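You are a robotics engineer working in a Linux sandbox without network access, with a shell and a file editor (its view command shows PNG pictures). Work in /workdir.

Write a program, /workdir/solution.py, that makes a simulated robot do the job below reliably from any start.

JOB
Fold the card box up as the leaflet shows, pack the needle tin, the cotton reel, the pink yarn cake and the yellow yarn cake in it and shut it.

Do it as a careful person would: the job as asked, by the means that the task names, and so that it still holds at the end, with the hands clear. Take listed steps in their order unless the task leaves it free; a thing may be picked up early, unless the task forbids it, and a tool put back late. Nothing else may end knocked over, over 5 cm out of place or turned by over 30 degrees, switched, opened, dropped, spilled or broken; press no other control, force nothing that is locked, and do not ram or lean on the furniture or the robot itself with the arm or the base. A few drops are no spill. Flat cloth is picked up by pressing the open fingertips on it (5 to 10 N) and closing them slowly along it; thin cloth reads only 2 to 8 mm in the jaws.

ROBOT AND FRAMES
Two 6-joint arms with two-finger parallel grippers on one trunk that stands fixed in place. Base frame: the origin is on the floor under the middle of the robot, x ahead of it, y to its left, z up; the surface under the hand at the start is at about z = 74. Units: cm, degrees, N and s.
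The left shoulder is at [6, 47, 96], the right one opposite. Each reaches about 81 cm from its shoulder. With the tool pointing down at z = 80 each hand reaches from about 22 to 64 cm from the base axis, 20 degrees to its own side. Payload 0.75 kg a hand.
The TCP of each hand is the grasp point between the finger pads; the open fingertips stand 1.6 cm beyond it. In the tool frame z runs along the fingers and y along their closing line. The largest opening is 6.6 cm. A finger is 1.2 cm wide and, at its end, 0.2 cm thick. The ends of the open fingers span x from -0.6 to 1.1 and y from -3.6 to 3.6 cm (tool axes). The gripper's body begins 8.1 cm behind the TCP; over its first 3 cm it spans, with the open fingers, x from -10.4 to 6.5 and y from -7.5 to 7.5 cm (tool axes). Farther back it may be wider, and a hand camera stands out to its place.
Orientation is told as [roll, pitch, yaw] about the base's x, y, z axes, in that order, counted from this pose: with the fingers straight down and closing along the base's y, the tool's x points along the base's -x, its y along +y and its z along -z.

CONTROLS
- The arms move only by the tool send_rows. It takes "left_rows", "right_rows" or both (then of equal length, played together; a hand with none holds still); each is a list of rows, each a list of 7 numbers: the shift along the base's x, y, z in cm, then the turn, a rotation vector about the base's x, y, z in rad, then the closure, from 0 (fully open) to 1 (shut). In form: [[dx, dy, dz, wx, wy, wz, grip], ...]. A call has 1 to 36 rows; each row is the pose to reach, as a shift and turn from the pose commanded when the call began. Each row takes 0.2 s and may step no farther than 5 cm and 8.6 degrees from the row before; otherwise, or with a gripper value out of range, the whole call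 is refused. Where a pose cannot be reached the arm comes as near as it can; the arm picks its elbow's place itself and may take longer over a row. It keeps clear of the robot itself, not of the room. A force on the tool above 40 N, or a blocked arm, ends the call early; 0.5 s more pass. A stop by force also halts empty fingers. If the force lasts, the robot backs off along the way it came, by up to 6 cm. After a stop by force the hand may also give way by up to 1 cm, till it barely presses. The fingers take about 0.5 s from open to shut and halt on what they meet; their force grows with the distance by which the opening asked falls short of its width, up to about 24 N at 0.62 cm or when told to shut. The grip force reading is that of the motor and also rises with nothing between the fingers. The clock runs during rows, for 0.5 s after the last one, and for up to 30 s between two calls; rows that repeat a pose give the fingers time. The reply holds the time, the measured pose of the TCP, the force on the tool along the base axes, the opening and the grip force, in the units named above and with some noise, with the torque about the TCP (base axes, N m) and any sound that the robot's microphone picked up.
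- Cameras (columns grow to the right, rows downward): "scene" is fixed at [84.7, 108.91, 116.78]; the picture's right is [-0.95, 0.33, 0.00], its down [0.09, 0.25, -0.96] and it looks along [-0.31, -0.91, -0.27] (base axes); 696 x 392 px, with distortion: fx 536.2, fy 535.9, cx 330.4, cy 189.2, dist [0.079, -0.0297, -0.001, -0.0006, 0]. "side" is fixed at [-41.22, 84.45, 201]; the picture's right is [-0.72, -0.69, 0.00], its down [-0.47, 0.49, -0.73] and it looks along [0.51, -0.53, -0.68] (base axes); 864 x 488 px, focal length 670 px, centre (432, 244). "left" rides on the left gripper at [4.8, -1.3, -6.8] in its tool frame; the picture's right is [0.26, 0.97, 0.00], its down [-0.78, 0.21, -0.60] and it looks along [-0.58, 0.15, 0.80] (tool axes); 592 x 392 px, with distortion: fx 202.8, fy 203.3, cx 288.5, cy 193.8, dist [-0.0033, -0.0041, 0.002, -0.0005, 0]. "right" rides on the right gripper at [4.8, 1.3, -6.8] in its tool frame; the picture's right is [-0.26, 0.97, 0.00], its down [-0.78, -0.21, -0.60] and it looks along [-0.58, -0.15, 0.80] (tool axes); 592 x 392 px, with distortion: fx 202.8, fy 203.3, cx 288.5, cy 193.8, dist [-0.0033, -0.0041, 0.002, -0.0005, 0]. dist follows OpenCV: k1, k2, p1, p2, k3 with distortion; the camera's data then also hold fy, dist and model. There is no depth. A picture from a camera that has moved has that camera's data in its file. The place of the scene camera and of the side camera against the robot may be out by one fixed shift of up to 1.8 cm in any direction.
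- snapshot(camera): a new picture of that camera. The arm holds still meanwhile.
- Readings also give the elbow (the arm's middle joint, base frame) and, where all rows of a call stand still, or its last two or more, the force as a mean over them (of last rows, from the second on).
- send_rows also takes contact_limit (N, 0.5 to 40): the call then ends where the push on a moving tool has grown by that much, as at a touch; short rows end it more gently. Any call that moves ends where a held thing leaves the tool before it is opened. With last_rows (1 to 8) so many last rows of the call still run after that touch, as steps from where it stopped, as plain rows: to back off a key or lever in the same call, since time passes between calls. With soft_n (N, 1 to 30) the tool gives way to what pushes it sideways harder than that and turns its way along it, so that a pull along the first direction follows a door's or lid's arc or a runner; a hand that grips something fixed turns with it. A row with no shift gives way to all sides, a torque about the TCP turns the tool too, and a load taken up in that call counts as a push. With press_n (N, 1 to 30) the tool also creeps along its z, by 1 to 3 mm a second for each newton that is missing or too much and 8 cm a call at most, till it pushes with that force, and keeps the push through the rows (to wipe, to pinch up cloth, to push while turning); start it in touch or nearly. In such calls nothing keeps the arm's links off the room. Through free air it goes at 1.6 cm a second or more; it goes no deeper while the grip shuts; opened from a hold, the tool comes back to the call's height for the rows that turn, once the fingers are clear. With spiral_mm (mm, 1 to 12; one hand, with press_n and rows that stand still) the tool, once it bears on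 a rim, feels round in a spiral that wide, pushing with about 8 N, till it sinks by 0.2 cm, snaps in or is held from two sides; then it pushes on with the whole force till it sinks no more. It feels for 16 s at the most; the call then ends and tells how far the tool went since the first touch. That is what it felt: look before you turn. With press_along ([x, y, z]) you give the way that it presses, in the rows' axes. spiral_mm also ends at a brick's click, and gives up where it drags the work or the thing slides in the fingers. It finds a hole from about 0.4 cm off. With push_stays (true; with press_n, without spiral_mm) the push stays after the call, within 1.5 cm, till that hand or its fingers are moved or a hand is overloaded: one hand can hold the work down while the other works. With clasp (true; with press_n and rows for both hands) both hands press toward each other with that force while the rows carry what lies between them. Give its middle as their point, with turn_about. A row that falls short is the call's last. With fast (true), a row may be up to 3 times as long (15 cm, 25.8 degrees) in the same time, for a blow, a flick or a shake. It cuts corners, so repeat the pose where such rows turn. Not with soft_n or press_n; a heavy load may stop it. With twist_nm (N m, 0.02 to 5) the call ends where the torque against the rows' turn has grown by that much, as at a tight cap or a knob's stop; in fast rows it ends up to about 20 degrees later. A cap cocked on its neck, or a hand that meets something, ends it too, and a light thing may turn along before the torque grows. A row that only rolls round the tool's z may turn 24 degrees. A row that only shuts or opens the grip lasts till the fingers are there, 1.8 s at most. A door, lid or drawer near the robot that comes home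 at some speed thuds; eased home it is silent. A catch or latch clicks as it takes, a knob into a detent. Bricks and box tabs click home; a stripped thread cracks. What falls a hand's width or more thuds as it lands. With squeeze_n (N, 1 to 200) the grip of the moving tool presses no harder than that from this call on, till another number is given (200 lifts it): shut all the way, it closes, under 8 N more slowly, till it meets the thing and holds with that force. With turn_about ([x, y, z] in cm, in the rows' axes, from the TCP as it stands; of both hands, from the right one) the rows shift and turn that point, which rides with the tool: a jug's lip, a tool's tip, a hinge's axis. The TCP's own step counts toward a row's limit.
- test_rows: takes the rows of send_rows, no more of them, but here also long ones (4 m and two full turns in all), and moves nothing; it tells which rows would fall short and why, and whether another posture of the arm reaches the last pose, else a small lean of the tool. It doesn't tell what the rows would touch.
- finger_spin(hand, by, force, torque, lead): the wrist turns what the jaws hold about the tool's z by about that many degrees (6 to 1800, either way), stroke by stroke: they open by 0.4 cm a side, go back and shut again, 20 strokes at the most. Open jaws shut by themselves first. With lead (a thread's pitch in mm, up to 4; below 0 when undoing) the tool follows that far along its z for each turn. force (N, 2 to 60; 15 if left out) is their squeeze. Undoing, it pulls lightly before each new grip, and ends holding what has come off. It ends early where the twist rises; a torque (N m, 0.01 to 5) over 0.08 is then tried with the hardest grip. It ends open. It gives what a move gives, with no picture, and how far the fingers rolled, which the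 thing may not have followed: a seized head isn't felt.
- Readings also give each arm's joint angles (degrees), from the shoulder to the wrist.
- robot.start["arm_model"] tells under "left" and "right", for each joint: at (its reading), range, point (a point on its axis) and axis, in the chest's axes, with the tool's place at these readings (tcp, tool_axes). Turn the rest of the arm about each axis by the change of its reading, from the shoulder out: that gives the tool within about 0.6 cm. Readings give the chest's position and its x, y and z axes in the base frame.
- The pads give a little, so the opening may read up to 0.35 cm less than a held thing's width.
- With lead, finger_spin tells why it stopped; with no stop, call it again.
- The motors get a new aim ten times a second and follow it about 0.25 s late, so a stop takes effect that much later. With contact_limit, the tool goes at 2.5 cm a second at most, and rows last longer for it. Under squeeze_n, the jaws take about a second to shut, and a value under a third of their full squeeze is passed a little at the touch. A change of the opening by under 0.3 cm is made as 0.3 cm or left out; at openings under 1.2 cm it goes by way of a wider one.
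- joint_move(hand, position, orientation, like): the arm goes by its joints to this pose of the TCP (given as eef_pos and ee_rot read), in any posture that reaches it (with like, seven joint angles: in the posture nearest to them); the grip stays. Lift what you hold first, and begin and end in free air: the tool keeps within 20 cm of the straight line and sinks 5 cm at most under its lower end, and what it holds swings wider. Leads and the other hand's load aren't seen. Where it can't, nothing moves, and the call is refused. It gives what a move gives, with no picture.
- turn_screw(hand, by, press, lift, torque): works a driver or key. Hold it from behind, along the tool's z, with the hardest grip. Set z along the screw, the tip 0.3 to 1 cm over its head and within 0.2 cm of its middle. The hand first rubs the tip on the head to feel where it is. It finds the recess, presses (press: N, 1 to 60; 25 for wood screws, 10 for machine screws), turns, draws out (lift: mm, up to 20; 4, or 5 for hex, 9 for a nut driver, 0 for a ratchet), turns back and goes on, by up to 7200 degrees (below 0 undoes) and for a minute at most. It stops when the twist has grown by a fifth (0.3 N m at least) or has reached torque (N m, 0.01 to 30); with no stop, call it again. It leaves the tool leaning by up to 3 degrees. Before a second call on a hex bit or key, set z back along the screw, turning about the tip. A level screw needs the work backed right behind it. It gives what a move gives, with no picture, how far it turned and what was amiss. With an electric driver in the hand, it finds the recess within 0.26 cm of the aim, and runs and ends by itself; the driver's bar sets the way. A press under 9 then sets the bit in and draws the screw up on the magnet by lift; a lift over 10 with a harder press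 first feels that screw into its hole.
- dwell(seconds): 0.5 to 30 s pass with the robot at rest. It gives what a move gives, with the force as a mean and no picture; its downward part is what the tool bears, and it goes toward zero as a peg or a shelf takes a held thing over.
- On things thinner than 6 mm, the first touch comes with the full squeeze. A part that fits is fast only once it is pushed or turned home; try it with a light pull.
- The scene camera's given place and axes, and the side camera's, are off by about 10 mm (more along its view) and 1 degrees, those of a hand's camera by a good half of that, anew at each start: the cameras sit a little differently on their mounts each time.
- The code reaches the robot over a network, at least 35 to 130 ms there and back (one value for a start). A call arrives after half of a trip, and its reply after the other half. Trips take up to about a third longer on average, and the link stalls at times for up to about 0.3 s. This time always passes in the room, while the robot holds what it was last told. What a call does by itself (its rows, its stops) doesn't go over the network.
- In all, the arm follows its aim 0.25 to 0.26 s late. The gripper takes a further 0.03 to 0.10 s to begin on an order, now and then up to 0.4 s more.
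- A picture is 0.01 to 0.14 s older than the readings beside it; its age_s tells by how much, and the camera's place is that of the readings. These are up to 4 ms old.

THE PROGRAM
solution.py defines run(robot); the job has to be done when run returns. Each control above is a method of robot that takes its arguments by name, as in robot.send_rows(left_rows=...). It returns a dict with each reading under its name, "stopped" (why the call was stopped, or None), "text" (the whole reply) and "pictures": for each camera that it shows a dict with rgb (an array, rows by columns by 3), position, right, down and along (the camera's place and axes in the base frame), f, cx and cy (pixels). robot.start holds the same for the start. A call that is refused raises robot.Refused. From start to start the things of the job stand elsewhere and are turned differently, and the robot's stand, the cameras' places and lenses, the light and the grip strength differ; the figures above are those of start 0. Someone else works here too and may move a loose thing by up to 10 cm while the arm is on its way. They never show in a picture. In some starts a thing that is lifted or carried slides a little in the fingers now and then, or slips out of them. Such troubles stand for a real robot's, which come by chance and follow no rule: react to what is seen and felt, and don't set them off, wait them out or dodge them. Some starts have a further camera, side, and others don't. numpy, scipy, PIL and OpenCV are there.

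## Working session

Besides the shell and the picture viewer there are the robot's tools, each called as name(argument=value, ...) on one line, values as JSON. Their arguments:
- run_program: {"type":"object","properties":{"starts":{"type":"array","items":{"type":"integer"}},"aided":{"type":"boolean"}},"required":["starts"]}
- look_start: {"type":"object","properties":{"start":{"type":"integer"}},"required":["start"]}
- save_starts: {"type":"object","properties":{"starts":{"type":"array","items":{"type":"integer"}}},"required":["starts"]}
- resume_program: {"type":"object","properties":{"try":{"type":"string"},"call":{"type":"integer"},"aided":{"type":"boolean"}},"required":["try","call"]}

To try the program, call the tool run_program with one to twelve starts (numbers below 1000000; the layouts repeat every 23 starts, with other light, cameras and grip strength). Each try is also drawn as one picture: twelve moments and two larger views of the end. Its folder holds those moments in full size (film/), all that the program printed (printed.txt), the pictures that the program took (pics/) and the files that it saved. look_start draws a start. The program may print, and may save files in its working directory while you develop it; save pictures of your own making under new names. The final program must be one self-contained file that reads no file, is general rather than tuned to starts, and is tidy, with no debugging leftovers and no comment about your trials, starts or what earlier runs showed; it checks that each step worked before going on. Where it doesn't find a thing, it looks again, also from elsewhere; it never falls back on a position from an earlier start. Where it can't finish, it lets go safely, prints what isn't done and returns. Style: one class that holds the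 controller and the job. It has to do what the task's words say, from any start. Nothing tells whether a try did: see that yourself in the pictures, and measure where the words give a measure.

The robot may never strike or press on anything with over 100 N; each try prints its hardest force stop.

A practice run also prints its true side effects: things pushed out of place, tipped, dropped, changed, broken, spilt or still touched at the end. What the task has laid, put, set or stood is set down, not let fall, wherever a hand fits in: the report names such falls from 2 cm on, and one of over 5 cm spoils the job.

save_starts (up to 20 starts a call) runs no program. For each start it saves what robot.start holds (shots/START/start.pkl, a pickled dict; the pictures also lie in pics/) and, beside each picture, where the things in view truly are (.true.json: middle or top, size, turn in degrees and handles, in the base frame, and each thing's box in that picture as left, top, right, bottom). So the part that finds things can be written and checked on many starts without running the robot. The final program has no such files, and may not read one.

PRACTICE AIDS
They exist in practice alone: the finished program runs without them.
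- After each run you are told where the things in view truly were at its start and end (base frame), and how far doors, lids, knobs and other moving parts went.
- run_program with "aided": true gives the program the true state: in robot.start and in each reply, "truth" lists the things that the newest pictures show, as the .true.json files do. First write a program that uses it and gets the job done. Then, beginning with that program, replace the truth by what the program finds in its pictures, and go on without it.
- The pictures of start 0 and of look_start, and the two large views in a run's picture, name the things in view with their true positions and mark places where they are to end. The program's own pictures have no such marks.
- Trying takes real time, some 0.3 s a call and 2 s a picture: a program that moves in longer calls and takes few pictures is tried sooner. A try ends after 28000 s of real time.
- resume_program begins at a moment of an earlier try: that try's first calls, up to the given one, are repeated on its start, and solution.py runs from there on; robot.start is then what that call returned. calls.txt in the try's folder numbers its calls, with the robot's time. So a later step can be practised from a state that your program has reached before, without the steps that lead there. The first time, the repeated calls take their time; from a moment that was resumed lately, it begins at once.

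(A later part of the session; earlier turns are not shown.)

```bash
cd /workdir; ls; ls src; cat mk.sh; cat src/ctl2.py
```

```text
ba.py
cal.pkl
cal.py
cal2.py
db.py
db2.py
db3.py
edge.py
fing.py
fit.py
geo.py
kp.py
mk.sh
mont.py
outline.pkl
pics
rect.py
runs
shots
solution.py
src
start0
summ.py
tips.py
v
cam.py
ctl.py
ctl2.py
e1.py
e10.py
e11.py
e12.py
e13.py
e14.py
e15.py
e16.py
e17.py
e18.py
e19.py
e2.py
e20.py
e21.py
e22.py
e3.py
e4.py
e5.py
e6.py
e7.py
e8.py
e9.py
kin.py
lib.py
#!/bin/bash
# usage: mk.sh src/eN.py [run call]
cat src/kin.py src/ctl2.py src/lib.py "$1" > solution.py
if [ -n "$2" ]; then echo "STATE=$(grep "'calls': $3," runs/$2*/states.txt | tail -1)" >> solution.py; fi
import re

BAND=np.array([0.25,0.23,0.24,0.1,0.11,0.22]);GEAR=np.array([0.3,0.42,0.35,0.2,0.2,0.2])
TIP=np.array([0.36,0,1.63])
def sag(h,q):
    p,R,e,w=fk6(h,q);s=-SIDE[h];B=Rz(s*q[0]);F=B@Ry(q[1]+q[2]);G=F@Rz(s*q[3])
    sh=np.array([6,47*SIDE[h],96]);t=lambda ax,v:np.cross(v,[0,0,-1])@ax
    y=B[:,1];z=R[:,2]
    return -np.array([0,t(y,e-sh)/30*0.99+t(y,w-e)/30*0.58+0.31*t(y,z),t(y,w-e)/30*0.68+0.12*t(y,z),0.53*t(s*F[:,2],z),t(G[:,1],0.14*z+0.1*R[:,0]),0])
def tool(z,x):
    z=unit(z);x=np.array(x,float);x=unit(x-z*(x@z));return np.column_stack([x,np.cross(z,x),z])
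def lean(az,tilt,xaz):
    """tool whose body leans by tilt toward azimuth az; camera side toward xaz"""
    a=np.radians(az);Q=rv(np.radians(tilt)*np.array([-np.sin(a),np.cos(a),0]))
    return Q@Rz(xaz-180)@R0
KNOWN={5:{'left':[0.3,-0.63,1.0,0.05,-1.34,-3.51],'right':[0.47,-0.11,0.19,-0.81,-0.7,0.45]},
       22:{'left':[-0.87,-0.24,0.3,2.05,0.23,-2.87],'right':[-1.72,-0.11,-0.15,3.09,1.35,0.88]}}
LOG=[]
KP=np.array([50,330,300,12,42,12.])
def give(h,q,F):
    """extra joint command (deg) that makes the tip push with F (base frame)"""
    p,R,e,w=fk6(h,q);s=-SIDE[h];B=Rz(s*q[0]);Fa=B@Ry(q[1]+q[2]);G=Fa@Rz(s*q[3]);t=p+R@TIP
    sh=np.array([6,47*SIDE[h],96])
    T=[np.cross(t-o,F)@ax/100 for ax,o in((s*B[:,2],sh),(B[:,1],sh),(B[:,1],e),(s*Fa[:,2],w),(G[:,1],w),(s*R[:,2],w))]
    return np.degrees(np.array(T)/KP)
class Ctl:
    def __init__(s,robot,known=5):
        s.robot=robot;s.r=robot.start;s.n=0;s.calls=0;s.T={};s.seen={};s.take(s.r)
        s.dq={h:np.array(KNOWN[known][h]) for h in SIDE}
        s.G={h:1-s.r[h+'_opening']/6.6 for h in SIDE}
        s.F={h:np.zeros(3) for h in SIDE};s.P={};s.R={};s.slack={};s.q={}
        for h in SIDE:
            q=s.joints(h);s.q[h]=q;s.slack[h]=np.zeros(6)
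            s.P[h]=np.array(s.r[h+'_eef_pos'])+[0.03,0,0.97];s.R[h]=R0
        s.setbox()
    def count(s):
        s.calls+=1;s.save('states','a')
    def dwell(s,t): s.take(s.robot.dwell(seconds=t));s.count()
    def save(s,name='state',mode='w'):
        open(name+'.txt',mode).write('\n'+repr(dict(calls=s.calls,o=s.o.tolist(),yaw=float(s.yaw),P={h:s.P[h].round(3).tolist() for h in SIDE},R={h:logR(s.R[h]).round(5).tolist() for h in SIDE},q={h:s.q[h].round(3).tolist() for h in SIDE},slack={h:s.slack[h].round(3).tolist() for h in SIDE},G={h:float(s.G[h]) for h in SIDE},F={h:s.F[h].round(2).tolist() for h in SIDE})))
    def load(s,d):
        s.calls=d.get('calls',0)
        for h in SIDE: s.P[h]=np.array(d['P'][h]);s.R[h]=rv(d['R'][h]);s.q[h]=np.array(d['q'][h]);s.slack[h]=np.array(d['slack'][h]);s.G[h]=d['G'][h];s.F[h]=np.array(d['F'][h])
    def take(s,r):
        if 'left_eef_pos' in r: s.r=r
        for t in r.get('truth',[]): s.T[t['name']]=t
        s.last=r
    def setbox(s):
        T={t['name']:t for t in s.last['truth']};b=T['card box'];c=np.array(b['centre']);ys=[]
        for n,k in(('front wall',-1),('back wall',1),('left side',0),('right side',0)):
            t=T.get('card box '+n)
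            if t:
                v=np.array(t['pivot'])-c;a=np.degrees(np.arctan2(v[1],v[0]))-{'front wall':-90,'back wall':90,'left side':180,'right side':0}[n];ys.append((a-b['yaw']+180)%360-180)
        s.yaw=b['yaw']+np.clip(np.mean(ys) if ys else 0,-.5,.5);s.B=Rz(s.yaw);s.o=np.array([c[0],c[1],74.])
    def joints(s,h):
        q=np.delete(s.r[h+'_joint angles'],2)
        q2=ik6(h,s.r[h+'_eef_pos'],rpy(s.r[h+'_ee_rot']))
        return q2 if q2 is not None and np.abs(q2-q).max()<1 else q
    def pose(s,h):
        """true tip pose in the box frame"""
        p,R=fk6(h,s.joints(h)+s.dq[h])[:2];return s.B.T@(p+R@TIP-s.o),s.B.T@R
    def aim(s,h):
        p,R=fk6(h,s.q[h]+s.dq[h])[:2];return s.B.T@(p+R@TIP-s.o),s.B.T@R
    def solve(s,h,p,R):
        R=s.B@R;t=s.B@p+s.o;sh=np.array([6,47*SIDE[h],96.])
        for i in range(40):
            w=t-R@(TIP+[0,0,19.98])-sh
            if np.linalg.norm(w)<58.3: break
            R=rv(unit(np.cross(w,t-w-sh))*-np.radians(0.3))@R
        q=ik6(h,t-R@TIP,R)
        if q is None: raise Exception(f'unreachable {h} {p}')
        q=q-s.dq[h]
        if abs(q[5])>165:
            if q[5]*s.q[h][5]<0 and abs(s.q[h][5])>150: q[5]-=360*np.sign(q[5])
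            q[5]=np.clip(q[5],-172.5,172.5)
        if (q<LO+1).any() or (q>HI-1).any(): raise Exception(f'limit {h} {p} {q}')
        return q
    def path(s,ways,step=2.5,turn=6.,hold=0,joint=False,**kw):
        cur={h:s.aim(h)+(s.G[h],s.F[h]) for h in ways};qs={h:[] for h in ways}
        for i in range(len(next(iter(ways.values())))):
            nxt={h:tuple(c if v is None else v for c,v in zip(cur[h],tuple(ways[h][i])+(None,)*4)) for h in ways}
            nxt={h:(np.array(v[0],float),v[1],v[2],np.array(v[3],float)) for h,v in nxt.items()}
            k=1
            for h in ways:
                k=max(k,int(np.ceil(np.linalg.norm(nxt[h][0]-cur[h][0])/step-1e-3)),int(np.ceil(np.degrees(np.linalg.norm(logR(nxt[h][1]@cur[h][1].T)))/turn)))
                k=max(k,int(np.ceil(np.linalg.norm(nxt[h][3]-cur[h][3])/5)))
                if joint: k=max(k,int(np.abs(s.solve(h,*nxt[h][:2])-s.solve(h,*cur[h][:2])).max()/4.5)+1)
            for h in ways:
                w=logR(nxt[h][1]@cur[h][1].T)
                for j in range(1,k+1):
                    f=j/k;g=cur[h][2]+(nxt[h][2]-cur[h][2])*f
                    if joint: q=s.solve(h,*cur[h][:2])*(1-f)+f*s.solve(h,*nxt[h][:2])
                    else: q=s.solve(h,cur[h][0]+(nxt[h][0]-cur[h][0])*f,rv(w*f)@cur[h][1])
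                    qs[h].append((q,g,cur[h][3]*(1-f)+f*nxt[h][3]))
            cur=nxt
        for h in ways: qs[h]+=[qs[h][-1]]*hold
        a=0
        while a<len(qs[h]):
            args={}
            for h in ways:
                rows=[]
                for q,g,F in qs[h][a:a+36]:
                    s.slack[h]=np.clip(s.slack[h]+10*(q-s.q[h]),-1,1);s.q[h]=q;load=sag(h,q)+give(h,q,s.B@F)
                    p,R=fk6(h,q+load+s.slack[h]*(BAND+GEAR*np.abs(load)))[:2];s.F[h]=F
                    rows.append([*map(float,p-s.P[h]),*map(float,logR(R@s.R[h].T)),float(np.clip(g,0,1))])
                args[h+'_rows']=rows;s.P[h],s.R[h],s.G[h]=p,R,g
            r=s.robot.send_rows(**args,**kw);s.take(r)
            LOG.append({h:dict(P=s.P[h].copy(),R=s.R[h].copy(),q=s.joints(h),F=r[h+'_force'],T=r[h+'_wrist_torque'],stop=r['stopped']) for h in SIDE});pickle.dump(LOG,open('log.pkl','wb'))
            odd=[l for l in r['text'].split('\n') if not l.startswith(('time_s','left_','right_','chest','left joints allow','right joints allow','stops so far'))]
            if odd: print('  !!',odd)
            a+=36
            if r['stopped'] and 'left the tool' in r['text']:
                a+=int(re.search(r'stopped in row (\d+)',r['text']).group(1))-37
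                for k in SIDE:
                    if k in ways: s.q[k]=qs[k][max(a-1,0)][0]
                    s.P[k],s.R[k]=fk6(k,s.joints(k)+sag(k,s.joints(k)))[:2];print(k,s.P[k]-s.r[k+'_eef_pos'])
            elif r['stopped'] or 'out of reach' in r['text']:
                for h in SIDE if r['stopped'] else ways:
                    s.q[h]=s.joints(h);s.P[h],s.R[h]=fk6(h,s.q[h]+sag(h,s.q[h]))[:2];s.slack[h]*=0;s.F[h]=np.zeros(3)
                s.count();return False
            s.count()
        return True
    def go(s,h,p=None,R=None,g=None,F=None,**kw): return s.path({h:[(p,R,g,F)]},**kw)
    def snap(s,c,tag=''):
        r=s.robot.snapshot(camera=c);s.take(r);s.count()
        pickle.dump(dict(pic=r['pictures'][c],r={k:v for k,v in s.r.items() if k!='pictures'},truth=r.get('truth'),cam=c,dq=s.dq),open(f'snap{s.n:02d}{tag}.pkl','wb'));s.n+=1
        return r['pictures'][c]
    def state(s,tag='',h=None):
        T={t['name']:t for t in s.last.get('truth',[])}
        ab={'front wall':'F','wall top':'T','inner wall':'I','left side':'SL','right side':'SR','left front ear':'eFL','right front ear':'eFR','left back ear':'eBL','right back ear':'eBR','back wall':'B','lid':'L','left lid wing':'WL','right lid wing':'WR','lid flap':'Fl'}
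        b=T.get('card box');x=''
        if h:
            p=s.pose(h)[0];x=f"e{np.round(p-s.aim(h)[0],1)} o{s.r[h+'_opening']}"
        now={a:round(T['card box '+n]['now']) for n,a in ab.items() if 'card box '+n in T}
        if b: now.update(x=b['centre'][0],y=b['centre'][1],yaw=b['yaw'],tilt=b['tilt'])
        print(f"[{s.calls}] {tag}",x,' '.join(f"{a}={v}" for a,v in now.items() if v!=s.seen.get(a,0)));s.seen.update(now)
np.set_printoptions(precision=2,suppress=True,linewidth=200)
```

```bash
cd /workdir; cat src/kin.py src/cam.py; cat src/lib.py
```

```text
import numpy as np, cv2, pickle
from scipy.spatial.transform import Rotation as Rot
R0=np.diag([-1.,1,-1])
def rpy(a): return Rot.from_euler('xyz',a,degrees=True).as_matrix()@R0
def rv(w): return Rot.from_rotvec(w).as_matrix()
def logR(R): return Rot.from_matrix(R).as_rotvec()
def unit(v):
    v=np.array(v,float); return v/np.linalg.norm(v)
def Rz(d): return rv([0,0,np.radians(d)])
def Ry(d): return rv([0,np.radians(d),0])
def Rx(d): return rv([np.radians(d),0,0])
def frame(z,y):
    z=unit(z); y=np.array(y,float); y=unit(y-z*(y@z)); return np.column_stack([np.cross(y,z),y,z])
def fk(model,q,chest=(0,0,96.)):
    R=np.eye(3);t=np.zeros(3)
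    for a,p,ax,qi in zip(model['at'],model['point'],model['axis'],q):
        Ri=rv(np.radians(qi-a)*np.array(ax)); p=np.array(p)
        t=t+R@(p-Ri@p); R=R@Ri
    return R@np.array(model['tcp'])+t+chest, R@np.array(model['tool_axes']).T

SIDE={'left':1,'right':-1}
L1=np.hypot(5.95,30);A1=np.degrees(np.arctan2(5.95,30))
def fk6(h,q):
    """q: six joint angles (reading without the fixed third)."""
    s=-SIDE[h]
    B=Rz(s*q[0]);U=B@Ry(q[1]);F=U@Ry(q[2])
    e=np.array([6,47*SIDE[h],96.])+U@[5.95,0,30];w=e+F@[0,0,30]
    R=F@Rz(s*q[3])@Ry(q[4])@Rz(s*q[5])
    return w+R[:,2]*19.98,R,e,w
def ik6(h,p,R,flip=False):
    s=-SIDE[h]
    w=np.array(p)-R[:,2]*19.98-[6,47*SIDE[h],96.]
    az=np.degrees(np.arctan2(w[1],w[0]));r=np.hypot(w[0],w[1]);d=np.hypot(r,w[2])
    c=(d*d-L1*L1-900)/(60*L1)
    if abs(c)>1: return None
    b=np.arccos(c)
    u=np.degrees(np.arctan2(r,w[2])-np.arctan2(30*np.sin(b),L1+30*np.cos(b)))
    q2=u-A1;q4=np.degrees(b)+A1
    M=(Rz(az)@Ry(q2+q4)).T@R
    q6=np.degrees(np.arccos(np.clip(M[2,2],-1,1)))
    q5=np.degrees(np.arctan2(M[1,2],M[0,2]));q7=np.degrees(np.arctan2(M[2,1],-M[2,0]))
    if flip: q6=-q6;q5=(q5+360)%360-180;q7=(q7+360)%360-180
    return np.array([s*az,q2,q4,s*q5,q6,s*q7])
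LO=np.array([-175,-104,2,-175,-105,-175]);HI=np.array([175,70,178,175,126,175])
def margin(h,p,R):
    q=ik6(h,p,R)
    if q is None: return -99
    return min((q-LO).min(),(HI-q).min())

class Cam:
    def __init__(s,pic,R=None,p=None):
        s.rgb=pic['rgb'];s.p=np.array(pic['position'],float) if p is None else p
        if R is None:
            u,_,v=np.linalg.svd(np.column_stack([pic['right'],pic['down'],pic['along']]));R=u@v
        s.R=R;s.f=np.array([pic['f'],pic.get('fy',pic['f'])]);s.c=np.array([pic['cx'],pic['cy']]);s.d=np.array(pic.get('dist',np.zeros(5)),float)
    def px(s,X):
        return s.lens((np.asarray(X,float)-s.p)@s.R)
    def lens(s,Y):
        z=np.maximum(Y[...,2],1e-3);x=Y[...,0]/z;y=Y[...,1]/z
        r=np.minimum(x*x+y*y,4.);k1,k2,p1,p2,k3=s.d;g=1+r*(k1+r*(k2+r*k3))
        return np.stack([x*g+2*p1*x*y+p2*(r+2*x*x),y*g+p1*(r+2*y*y)+2*p2*x*y],-1)*s.f+s.c
    def ray(s,uv):
        K=np.array([[s.f[0],0,s.c[0]],[0,s.f[1],s.c[1]],[0,0,1]])
        n=cv2.undistortPoints(np.asarray(uv,float).reshape(-1,1,2),K,s.d).reshape(-1,2)
        return np.column_stack([n,np.ones(len(n))])@s.R.T
    def on(s,uv,z):
        d=s.ray(uv);return s.p+d*((z-s.p[2])/d[:,2])[:,None]
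L,R='left','right'
def sd(a): return np.sin(np.radians(a))
def cd(a): return np.cos(np.radians(a))
def A(*v): return np.array(v,float)
def ang(c,n): return c.T['card box '+n]['now']
def need(ok):
    if not ok: raise Exception('stopped')
def hold(c,h,p,Q,g=1,F=20,up=5):
    p=A(*p)
    need(c.path({h:[(p+[0,0,up],Q,g)]},joint=True))
    need(c.path({h:[(p+[0,0,1],),(p,),(None,None,None,[0,0,-F])]},step=1.5))
def unhold(c,h,up=8):
    p=c.aim(h)[0];need(c.path({h:[(None,None,None,[0,0,0]),(p+[0,0,up],)]}))
def side(c,s,y=-5,P=4,top=148):
    def at(u,z,rho=3.5,tilt=0,o=6.6,F=(0,0),dy=0):
        Q=Ry(s*rho)@lean(270,tilt,270)
        return (A(s*(8.15+u),y+dy,z+0.48*sd(tilt))-A(s*cd(rho),0,-sd(rho))*o/2,Q,1-o/6.6,A(-s*F[0],0,F[1]))
    def go(pts,back=0,**kw): need(c.path({R:[at(*p) for p in pts],L:[(None,None,None,[s*back,0,-20])]*len(pts)},**kw))
    need(c.path({R:[at(5.9,8)],L:[([-s*3.5,y+1,8],lean(90,38,90),1)]},joint=True))
    need(c.path({R:[at(5.9,1),at(5.9,0.3),at(5.9,0.3)],L:[([-s*3.5,y+1,1.5],),([-s*3.5,y+1,0.5],),(None,None,None,[0,0,-20])]},step=2))
    for k in range(5):
        go([(5.9,0.0,3.5,0,6.6,(0,-4))],step=1,hold=1)
        go([(5.1,0,3.5,0,6.6,(P,-4))]+[(5.32*cd(a)-0.22,5.32*sd(a)-(0.55 if k and a>15 else 0),3.5,0,6.6,(P,0)) for a in((10,20,29) if k==0 else (8,20,35,45))],3,step=0.33,hold=3);c.state(f'lift{k}',R)
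        if k and s*(c.pose(R)[0]-c.aim(R)[0])[0]>-1.1: break
        go([(6.2,3.2,3.5,0,6.6),(6,0.8)],step=1.5);c.state('out')
    go([(5.32*cd(a)+0.14*sd(a)-(5.32*sd(a)-z)*0.1,z,0,t,o,(f,0)) for a,z,f,t,o in((55,3.3,4,12,4.5),(72,3.5,3,30,2.5))],step=0.6)
    def on(a): return (4*cd(a)+0.14*sd(a),0.14+4*sd(a)-0.14*cd(a),0,30,2.5,((2.5+max(a-120,0)/20)*sd(a),(2.5+max(a-120,0)/20)*cd(a)),-1.5)
    go([on(a) for a in(90,105,120,135,top)],step=0.7,hold=2);a=top
    for i in range(5):
        p=c.pose(R)[0];m=np.degrees(np.arctan2(p[2]-0.24-0.14,s*p[0]-8.15+1.25))+1;c.state(f'top {a:.0f} {m:.0f}',R)
        if m>145.5: break
        a=min(a+(149-m)*1.0,178);go([on(a)],step=0.3,hold=2)
    c.dwell(9);c.state('held',R)
    go([on(a)[:5]+((0,0),-1.5) for a in(120,100)]+[(1.3,4.3,0,30,2.5),(1.5,8,0,30,2.5)],step=1.2);c.state('off',R)
    unhold(c,L)
def ear(c,h,s,top=156,r=4.5,z=3.2):
    k=-1 if h==R else 1
    def at(b,zz=z,o=0,dx=0):
        return (A(s*(8.15+dx),k*8.31,zz)+r*A(-s*sd(b),k*cd(b),0),lean(0,0,90*k*s+k*s*b),1-o/6.6)
    need(c.path({h:[at(-12,7.5,5.5,0.3)]},joint=True))
    need(c.path({h:[at(-12,z,5.5,0.3),at(-12,z,1.5,0.2),at(-12)]},step=1.5,hold=2));c.state('grip',h)
    need(c.path({h:[at(b) for b in np.linspace(-5,top,23)]},turn=7.5,hold=20));c.state('top',h)
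    need(c.path({h:[at(b) for b in np.linspace(top-7,90,10)]+[at(90,o=2.4),at(90,o=2.4),at(90,7.5,2.4)]},step=1.5,turn=7.5));c.state('off',h)
def front(c):
    def at(u,z,rho=3.5,o=6.6,F=(0,0),k=1):
        return (A(0,-8.66-u,z)+k*A(0,cd(rho),sd(rho))*o/2,Rx(rho)@lean(0,0,180),1-o/6.6,A(0,F[0],F[1]))
    def go(pts,back=0,**kw): need(c.path({R:[at(*p) for p in pts],L:[(None,None,None,[0,-back,-25])]*len(pts)},**kw))
    need(c.path({R:[at(11.7,8)],L:[([0,7,10],lean(90,38,90),1)]},joint=True))
    need(c.path({R:[at(11.7,1),at(11.7,0.3),at(11.7,0.3)],L:[([0,7,1.5],),([0,7,0.5],),(None,None,None,[0,0,-25])]},step=2))
    r=11.12
    for k in range(3):
        go([(11.7,0.0,3.5,6.6,(0,-4))],step=1,hold=1)
        go([(10.9,0,3.5,6.6,(3.5,-4)),(10.8,1.2,12 if k!=1 else 3.5,6.6,(3.5,0))],3,step=0.33);c.state('push',R)
        if k==1:
            go([(r*cd(a)-0.22,r*sd(a),3.5,6.6,(3,0)) for a in(16,24,30,35,40)],3,step=0.4);c.state('lift',R)
        else:
            go([(10.2,2.8,35,6.6,(2.5,0.5))],3,step=0.4);c.state('push',R)
            go([(9.7*cd(a)+0.14*sd(a),0.14+9.7*sd(a),t,6.6,(1.5*sd(a),1.5*cd(a))) for a,t in((25,50),(45,45))],step=0.6);c.state('scoop',R)
            if ang(c,'front wall')>20: break
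        go([(12.3,6,3.5),(12,1),(11.7,0.3)]);c.state('down',R)
    go([(9.7*cd(a)+0.14*sd(a),0.14+9.7*sd(a),t,6.6,(1.5*sd(a),1.5*cd(a))) for a,t in((65,35),(90,30))],step=0.8);c.state('up',R)
    roll(c,at,go)
def roll(c,at=None,go=None):
    def at(u,z,rho=3.5,o=6.6,F=(0,0),k=1):
        return (A(0,-8.66-u,z)+k*A(0,cd(rho),sd(rho))*o/2,Rx(rho)@lean(0,0,180),1-o/6.6,A(0,F[0],F[1]))
    def go(pts,back=0,**kw): need(c.path({R:[at(*p) for p in pts],L:[(None,None,None,[0,-back,-25])]*len(pts)},**kw))
    def on(b,r=3.4):
        t=min(b*0.85,90)
        return A(0,5.46)+0.66*A(-sd(t),cd(t))+r*A(-sd(b),cd(b))+0.14*A(cd(b),sd(b))
    go([(5,8.3,30),(9,6,30),(15.5,5,30),(15.5,3,30)]);c.state('let go',R)
    go([(9.5*cd(a)+0.4,9.5*sd(a),30,4.8,(0,0),-1) for a in(35,35)]+[(9.3*cd(a)+0.4,9.3*sd(a),30,4.8,(1.5*sd(a),1.5*cd(a)),-1) for a in(50,70,90)],step=0.9);c.state('up',R)
    go([(*(on(b)+[0.2,0]),30,4.8,(2*cd(b),-2*sd(b)),-1) for b in(20,40,60,75)],step=0.6);c.state('roll75',R)
    for b,zo,f in((90,3.2,3),(105,2.8,5),(120,2.5,5),(135,2.2,4),(150,2.0,3),(165,1.8,2)):
        n=on(b);d=n-A(0.1,zo);go([(*n,np.degrees(np.arctan2(d[1],-d[0])),np.hypot(*d),(0,-f),-1)],step=0.4);c.state(f'roll{b}',R)
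    go([(-2.7,0.9,0,2.9,(0,-2),-1)],step=0.4);c.state('low',R)
    go([(-1.5,0.9,0,1.7,(0,-2),-1),(-0.33,0.9,0,0,(0,-2),0)],hold=4,step=0.3);c.state('shut',R)
    go([(-0.33,0.9,0,3,(0,0),0),(-0.33,9,0,3,(0,0),0)],hold=4);c.state('off',R)
def wing(c,s,y=24.5,P=4,top=140,hp=L,hh=R,x0=7.7,w=4.52,wait=9):
    k=1 if hp==L else -1;az=90*k
    def at(u,z,rho=3.5,tilt=0,o=6.6,F=(0,0),dy=0):
        Q=Ry(s*rho)@lean(az,tilt,az)
        return (A(s*(x0+u),y+k*dy,z+0.48*sd(tilt))-A(s*cd(rho),0,-sd(rho))*o/2,Q,1-o/6.6,A(-s*F[0],0,F[1]))
    def go(pts,back=0,**kw): need(c.path({hp:[at(*p) for p in pts],hh:[(None,None,None,[s*back,0,-20])]*len(pts)},**kw))
    H=A(-s*3,y-k,0)
    need(c.path({hp:[at(w+0.6,9)],hh:[(H+[0,0,9],lean(-az,38,-az),1)]},joint=True))
    need(c.path({hp:[at(w+0.6,1),at(w+0.6,0.3),at(w+0.6,0.3)],hh:[(H+[0,0,1.5],),(H+[0,0,0.5],),(None,None,None,[0,0,-20])]},step=2))
    for n in range(5):
        go([(w+0.6,0.0,3.5,0,6.6,(0,-3))],step=1,hold=1)
        for i in range(4):
            go([(w-0.22,0,3.5,0,6.6,(P+2*i,-3))],3,step=0.3,hold=1);e=c.pose(hp)[0]-c.aim(hp)[0];c.state(f'push{i} {s*e[0]:.2f}',hp)
            if s*e[0]<0.42: break
        go([(w-0.22,0,3.5,0,6.6,(P,-3))]+[(w*cd(a)-0.22,w*sd(a)-(0.5 if n and a>15 else 0),3.5,0,6.6,(P,0)) for a in((10,20,29) if n==0 else (8,20,35,45))],3,step=0.33,hold=3);c.state(f'lift{n}',hp)
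        if n and s*(c.pose(hp)[0]-c.aim(hp)[0])[0]>-1.1: break
        go([(w+0.9,3.0,3.5,0,6.6),(w+0.7,0.8)],step=1.5);c.state('out')
    go([(w*cd(a)+0.14*sd(a)-(w*sd(a)-z)*0.1,z,0,t,o,(f,0)) for a,z,f,t,o in((55,w*0.62,4,12,4.5),(72,w*0.66,3,30,2.5))],step=0.6)
    r=w-1.2
    def on(a): return (r*cd(a)+0.14*sd(a),0.14+r*sd(a)-0.14*cd(a),0,30,2.5,(3.5*sd(a),3.5*cd(a)),1.5)
    go([on(a) for a in(90,105,120,top)],step=0.6,hold=2);a=top
    for i in range(5):
        p=c.pose(hp)[0];m=np.degrees(np.arctan2(p[2]-0.24-0.14,s*p[0]-x0+1.25))+1;c.state(f'top {a:.0f} {m:.0f}',hp)
        if m>top-2.5: break
        a=min(a+(top-m),190);go([on(a)],step=0.3,hold=2)
    c.dwell(wait);c.state('held',hp)
    go([on(a)[:5]+((0,0),1.5) for a in(120,100)]+[(1.6,w-1,0,30,2.5),(1.8,8,0,30,2.5)],step=1.2);c.state('off',hp)
    unhold(c,hh)
def lidflap(c,top=165,wait=9):
    w=4.58
    def at(u,z,rho=3.5,o=6.6,F=(0,0),k=1):
        return (A(0,30.25+u,z)+k*A(0,-cd(rho),sd(rho))*o/2,Rx(-rho)@lean(0,0,180),1-o/6.6,A(0,-F[0],F[1]))
    def go(pts,back=0,**kw): need(c.path({L:[at(*p) for p in pts],R:[(None,None,None,[0,back,-25])]*len(pts)},**kw))
    need(c.path({L:[at(w+0.6,9)],R:[([0,17.5,9],lean(270,38,270),1)]},joint=True))
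    need(c.path({L:[at(w+0.6,1),at(w+0.6,0.3),at(w+0.6,0.3)],R:[([0,17.5,1.5],),([0,17.5,0.5],),(None,None,None,[0,0,-25])]},step=2))
    for n in range(4):
        go([(w+0.6,0.0,3.5,6.6,(0,-4))],step=1,hold=1)
        if n%2==0:
            go([(w-0.22,0,3.5,6.6,(4,-4))]+[(w*cd(a)-0.22,w*sd(a),3.5,6.6,(4,0)) for a in(10,20,30)],3,step=0.33,hold=3);c.state('lift',L)
        else:
            go([(w-0.22,0,3.5,6.6,(4,-4)),(w-0.3,0.6,12,6.6,(4,0)),(w-0.7,1.2,35,6.6,(3.5,1)),(w-1.7,1.9,45,6.6,(3,1.5))],3,step=0.25);c.state('scoop',L)
            if ang(c,'lid flap')>20: break
        go([(w+1.2,3,3.5),(w+0.8,1),(w+0.6,0.3)]);c.state('down',L)
    r=w-1.3
    def on(a,rho,o): return (r*cd(a)+0.14*sd(a),0.14+r*sd(a)-0.14*cd(a),rho,o,(3.5*sd(a),3.5*cd(a)))
    go([on(60,40,6.6),on(90,30,6.6),on(110,30,4),on(130,25,2),on(150,15,0.5),on(top,10,0)],step=0.5,hold=2);a=top
    for i in range(5):
        p=c.pose(L)[0];m=np.degrees(np.arctan2(p[2]-0.14,p[1]-30.25))+2;c.state(f'top {a:.0f} {m:.0f}',L)
        if m>top-2.5: break
        a=min(a+(top-m),190);go([on(a,10,0)],step=0.3,hold=2)
    c.dwell(wait);c.state('held',L)
    go([on(a,20,0)[:4] for a in(140,115,90)]+[(1.8,w-1,20,0),(2,9,20,0)],step=1.2);c.state('off',L)
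    unhold(c,R)
```

```bash
cd /workdir; for f in e17 e20 e21 e22; do echo "#### $f"; cat src/$f.py; done
```

```text
#### e17
def run(robot):
    c=Ctl(robot)
    side(c,1);c.setbox();need(c.go(L,[0,14,12]));need(c.go(R,[-10,-6,10]));side(c,-1,y=-1);c.setbox()
    need(c.go(R,[0,-16,12]))
    need(c.path({L:[([0,4,6],),([0,4,0.5],),(None,None,None,[0,0,-8]),([-1,7,0.5],None,None,[0,3,-8])]},step=0.7))
    unhold(c,L);c.state('drag');c.setbox()
    c.save('s1');print('calls',len(LOG))
    hold(c,L,[0,11.5,0.5],lean(90,38,90),g=0,up=8)
    ear(c,R,-1);ear(c,R,1);unhold(c,L);c.setbox()
    need(c.go(L,[0,14,10]))
    hold(c,R,[0,-11.5,0.5],lean(270,38,270),up=8,g=0)
    ear(c,L,-1);ear(c,L,1);unhold(c,R)
    c.state()
    c.save();print('calls',len(LOG))
#### e20
def run(robot):
    c=Ctl(robot);c.load(STATE)
    def at(u,z,rho=3.5,o=6.6,F=(0,0),k=1):
        return (A(0,-8.66-u,z)+k*A(0,cd(rho),sd(rho))*o/2,Rx(rho)@lean(0,0,180),1-o/6.6,A(0,F[0],F[1]))
    def go(pts,back=0,**kw): need(c.path({R:[at(*p) for p in pts],L:[(None,None,None,[0,-back,-25])]*len(pts)},**kw))
    def st(t):
        c.state(t,R);print('    ',[ang(c,n) for n in('front wall','wall top','inner wall')],c.r['right_grip_force'])
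    st('start')
    go([(-0.33,0.9,0,0,(0,-8),0)],hold=8);st('down')
    go([(-0.33,0.9,0,0.4,(0,-2),0)],hold=8);st('0.4')
    go([(-0.33,0.9,0,0.75,(0,-2),0)],hold=8);st('0.75')
    go([(-0.33,0.9,0,1.1,(0,-2),0)],hold=8);st('1.1')
    go([(-0.33,0.9,0,3,(0,0),0),(-0.33,7,0,3,(0,0),0),(-0.6,7,0,0,(0,0),0),(-0.6,5.9,0,0,(0,0),0)],hold=2);st('off')
    go([(-0.6,5.7,0,0,(0,-10),0)],hold=4);st('10')
    go([(-0.6,5.7,0,0,(0,-20),0)],hold=4);st('20')
    go([(-0.6,9,0,0,(0,0),0)],hold=4);st('off')
#### e21
def run(robot):
    c=Ctl(robot);c.load(STATE)
    unhold(c,L,10);need(c.go(L,[0,20,12]))
    Q=lean(0,0,180)
    need(c.path({R:[([0,-8.33,8],Q,0.5),([0,-8.33,2.5],),(None,None,1)]},hold=3))
    need(c.path({R:[([-2,-17.33,2.5],None,None,[0,0,-1])]},step=1));c.state('drag',R)
    need(c.path({R:[(None,None,0.6,[0,0,0]),(None,None,0.6),([-2,-17.33,9],)]}));c.setbox();c.state('free',R)
    need(c.go(L,[0,32,12]))
    wing(c,1);c.setbox();need(c.go(R,[0,10,12]));need(c.go(L,[-10,26,10]));wing(c,-1);c.setbox()
    need(c.go(L,[-5,33,10]))
    lidflap(c)
    c.snap('scene');c.snap(R);c.snap(L);c.state()
#### e22
def run(robot):
    c=Ctl(robot);c.load(STATE)
    wing(c,-1);c.setbox()
    need(c.go(L,[-5,33,10]))
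    lidflap(c)
    c.state()
```

View /workdir/start0/pics/000_side.png

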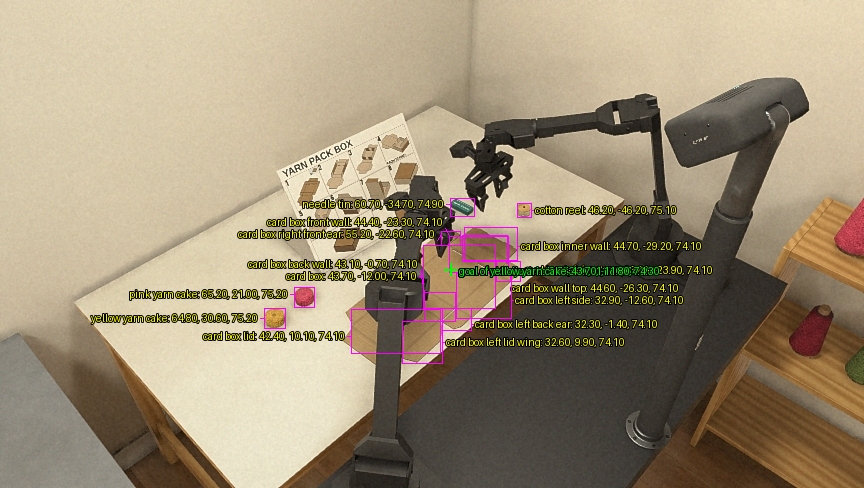

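```bash
cd /workdir; ls runs | tail -12; ls runs/052*; cat runs/052*/printed.txt | tail -40; ls runs/051*/film; ls v | tail -30; cat shots/5/*.true.json 2>/dev/null | head -5; ls shots/5 shots/5/pics
```

```text
041_start5
042_start5
043_start5
044_start5
045_start5
046_start5
047_start5
048_start5
049_start5
050_start5
051_start5
052_start5
calls.txt
film
film.png
log.pkl
printed.txt
solution.py
states.txt
[117] push0 0.87 e[-0.9  0.1  0.1] o6.59 I=95 SL=90 SR=89 eBL=90 eBR=90 WR=84 x=38.0 y=-11.7 yaw=2.0
[118] push1 0.41 e[-0.4  0.1  0.1] o6.59 
[119] lift0 e[ 2.   1.1 -0.1] o6.57 x=37.9 yaw=1.0
[120] out  
[122] push0 0.93 e[-0.9  0.2  0.1] o6.59 
[123] push1 0.58 e[-0.6  0.2  0.1] o6.61 
[124] push2 -0.02 e[0.  0.2 0.2] o6.61 
[125] lift1 e[-0.9  0.3 -0.7] o6.59 WL=25
  !! ['stopped in row 2 (right hand): the force on the tool passed its limit at 40 N (the readings are from after the stop); the commanded pose is now the measured one']
Traceback (most recent call last):
  File "solution.py", line 318, in run
    wing(c,-1);c.setbox()
    ~~~~^^^^^^
  File "solution.py", line 280, in wing
    go([(w*cd(a)+0.14*sd(a)-(w*sd(a)-z)*0.1,z,0,t,o,(f,0)) for a,z,f,t,o in((55,w*0.62,4,12,4.5),(72,w*0.66,3,30,2.5))],step=0.6)
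    ~~^^^^^^^^^^^^^^^^^^^^^^^^^^^^^^^^^^^^^^^^^^^^^^^^^^^^^^^^^^^^^^^^^^^^^^^^^^^^^^^^^^^^^^^^^^^^^^^^^^^^^^^^^^^^^^^^^^^^^^^^^^^
  File "solution.py", line 268, in go
    def go(pts,back=0,**kw): need(c.path({hp:[at(*p) for p in pts],hh:[(None,None,None,[s*back,0,-20])]*len(pts)},**kw))
                             ~~~~^^^^^^^^^^^^^^^^^^^^^^^^^^^^^^^^^^^^^^^^^^^^^^^^^^^^^^^^^^^^^^^^^^^^^^^^^^^^^^^^^^^^^^^
  File "solution.py", line 192, in need
    if not ok: raise Exception('stopped')
               ^^^^^^^^^^^^^^^^^^^^^^^^^^
Exception: stopped
00_252s.png
01_267s.png
02_282s.png
03_298s.png
04_317s.png
05_336s.png
06_355s.png
07_377s.png
08_398s.png
09_421s.png
10_424s.png
11_424s.png
a.png
all_left0.png
all_left1.png
all_right0.png
all_right1.png
all_scene0.png
all_scene1.png
all_side0.png
all_side1.png
b.png
top.png
shots/5:
pics
start.pkl

shots/5/pics:
000_left.json
000_left.png
000_left.true.json
000_right.json
000_right.png
000_right.true.json
000_scene.json
000_scene.png
000_scene.true.json
000_side.json
000_side.png
000_side.true.json
```

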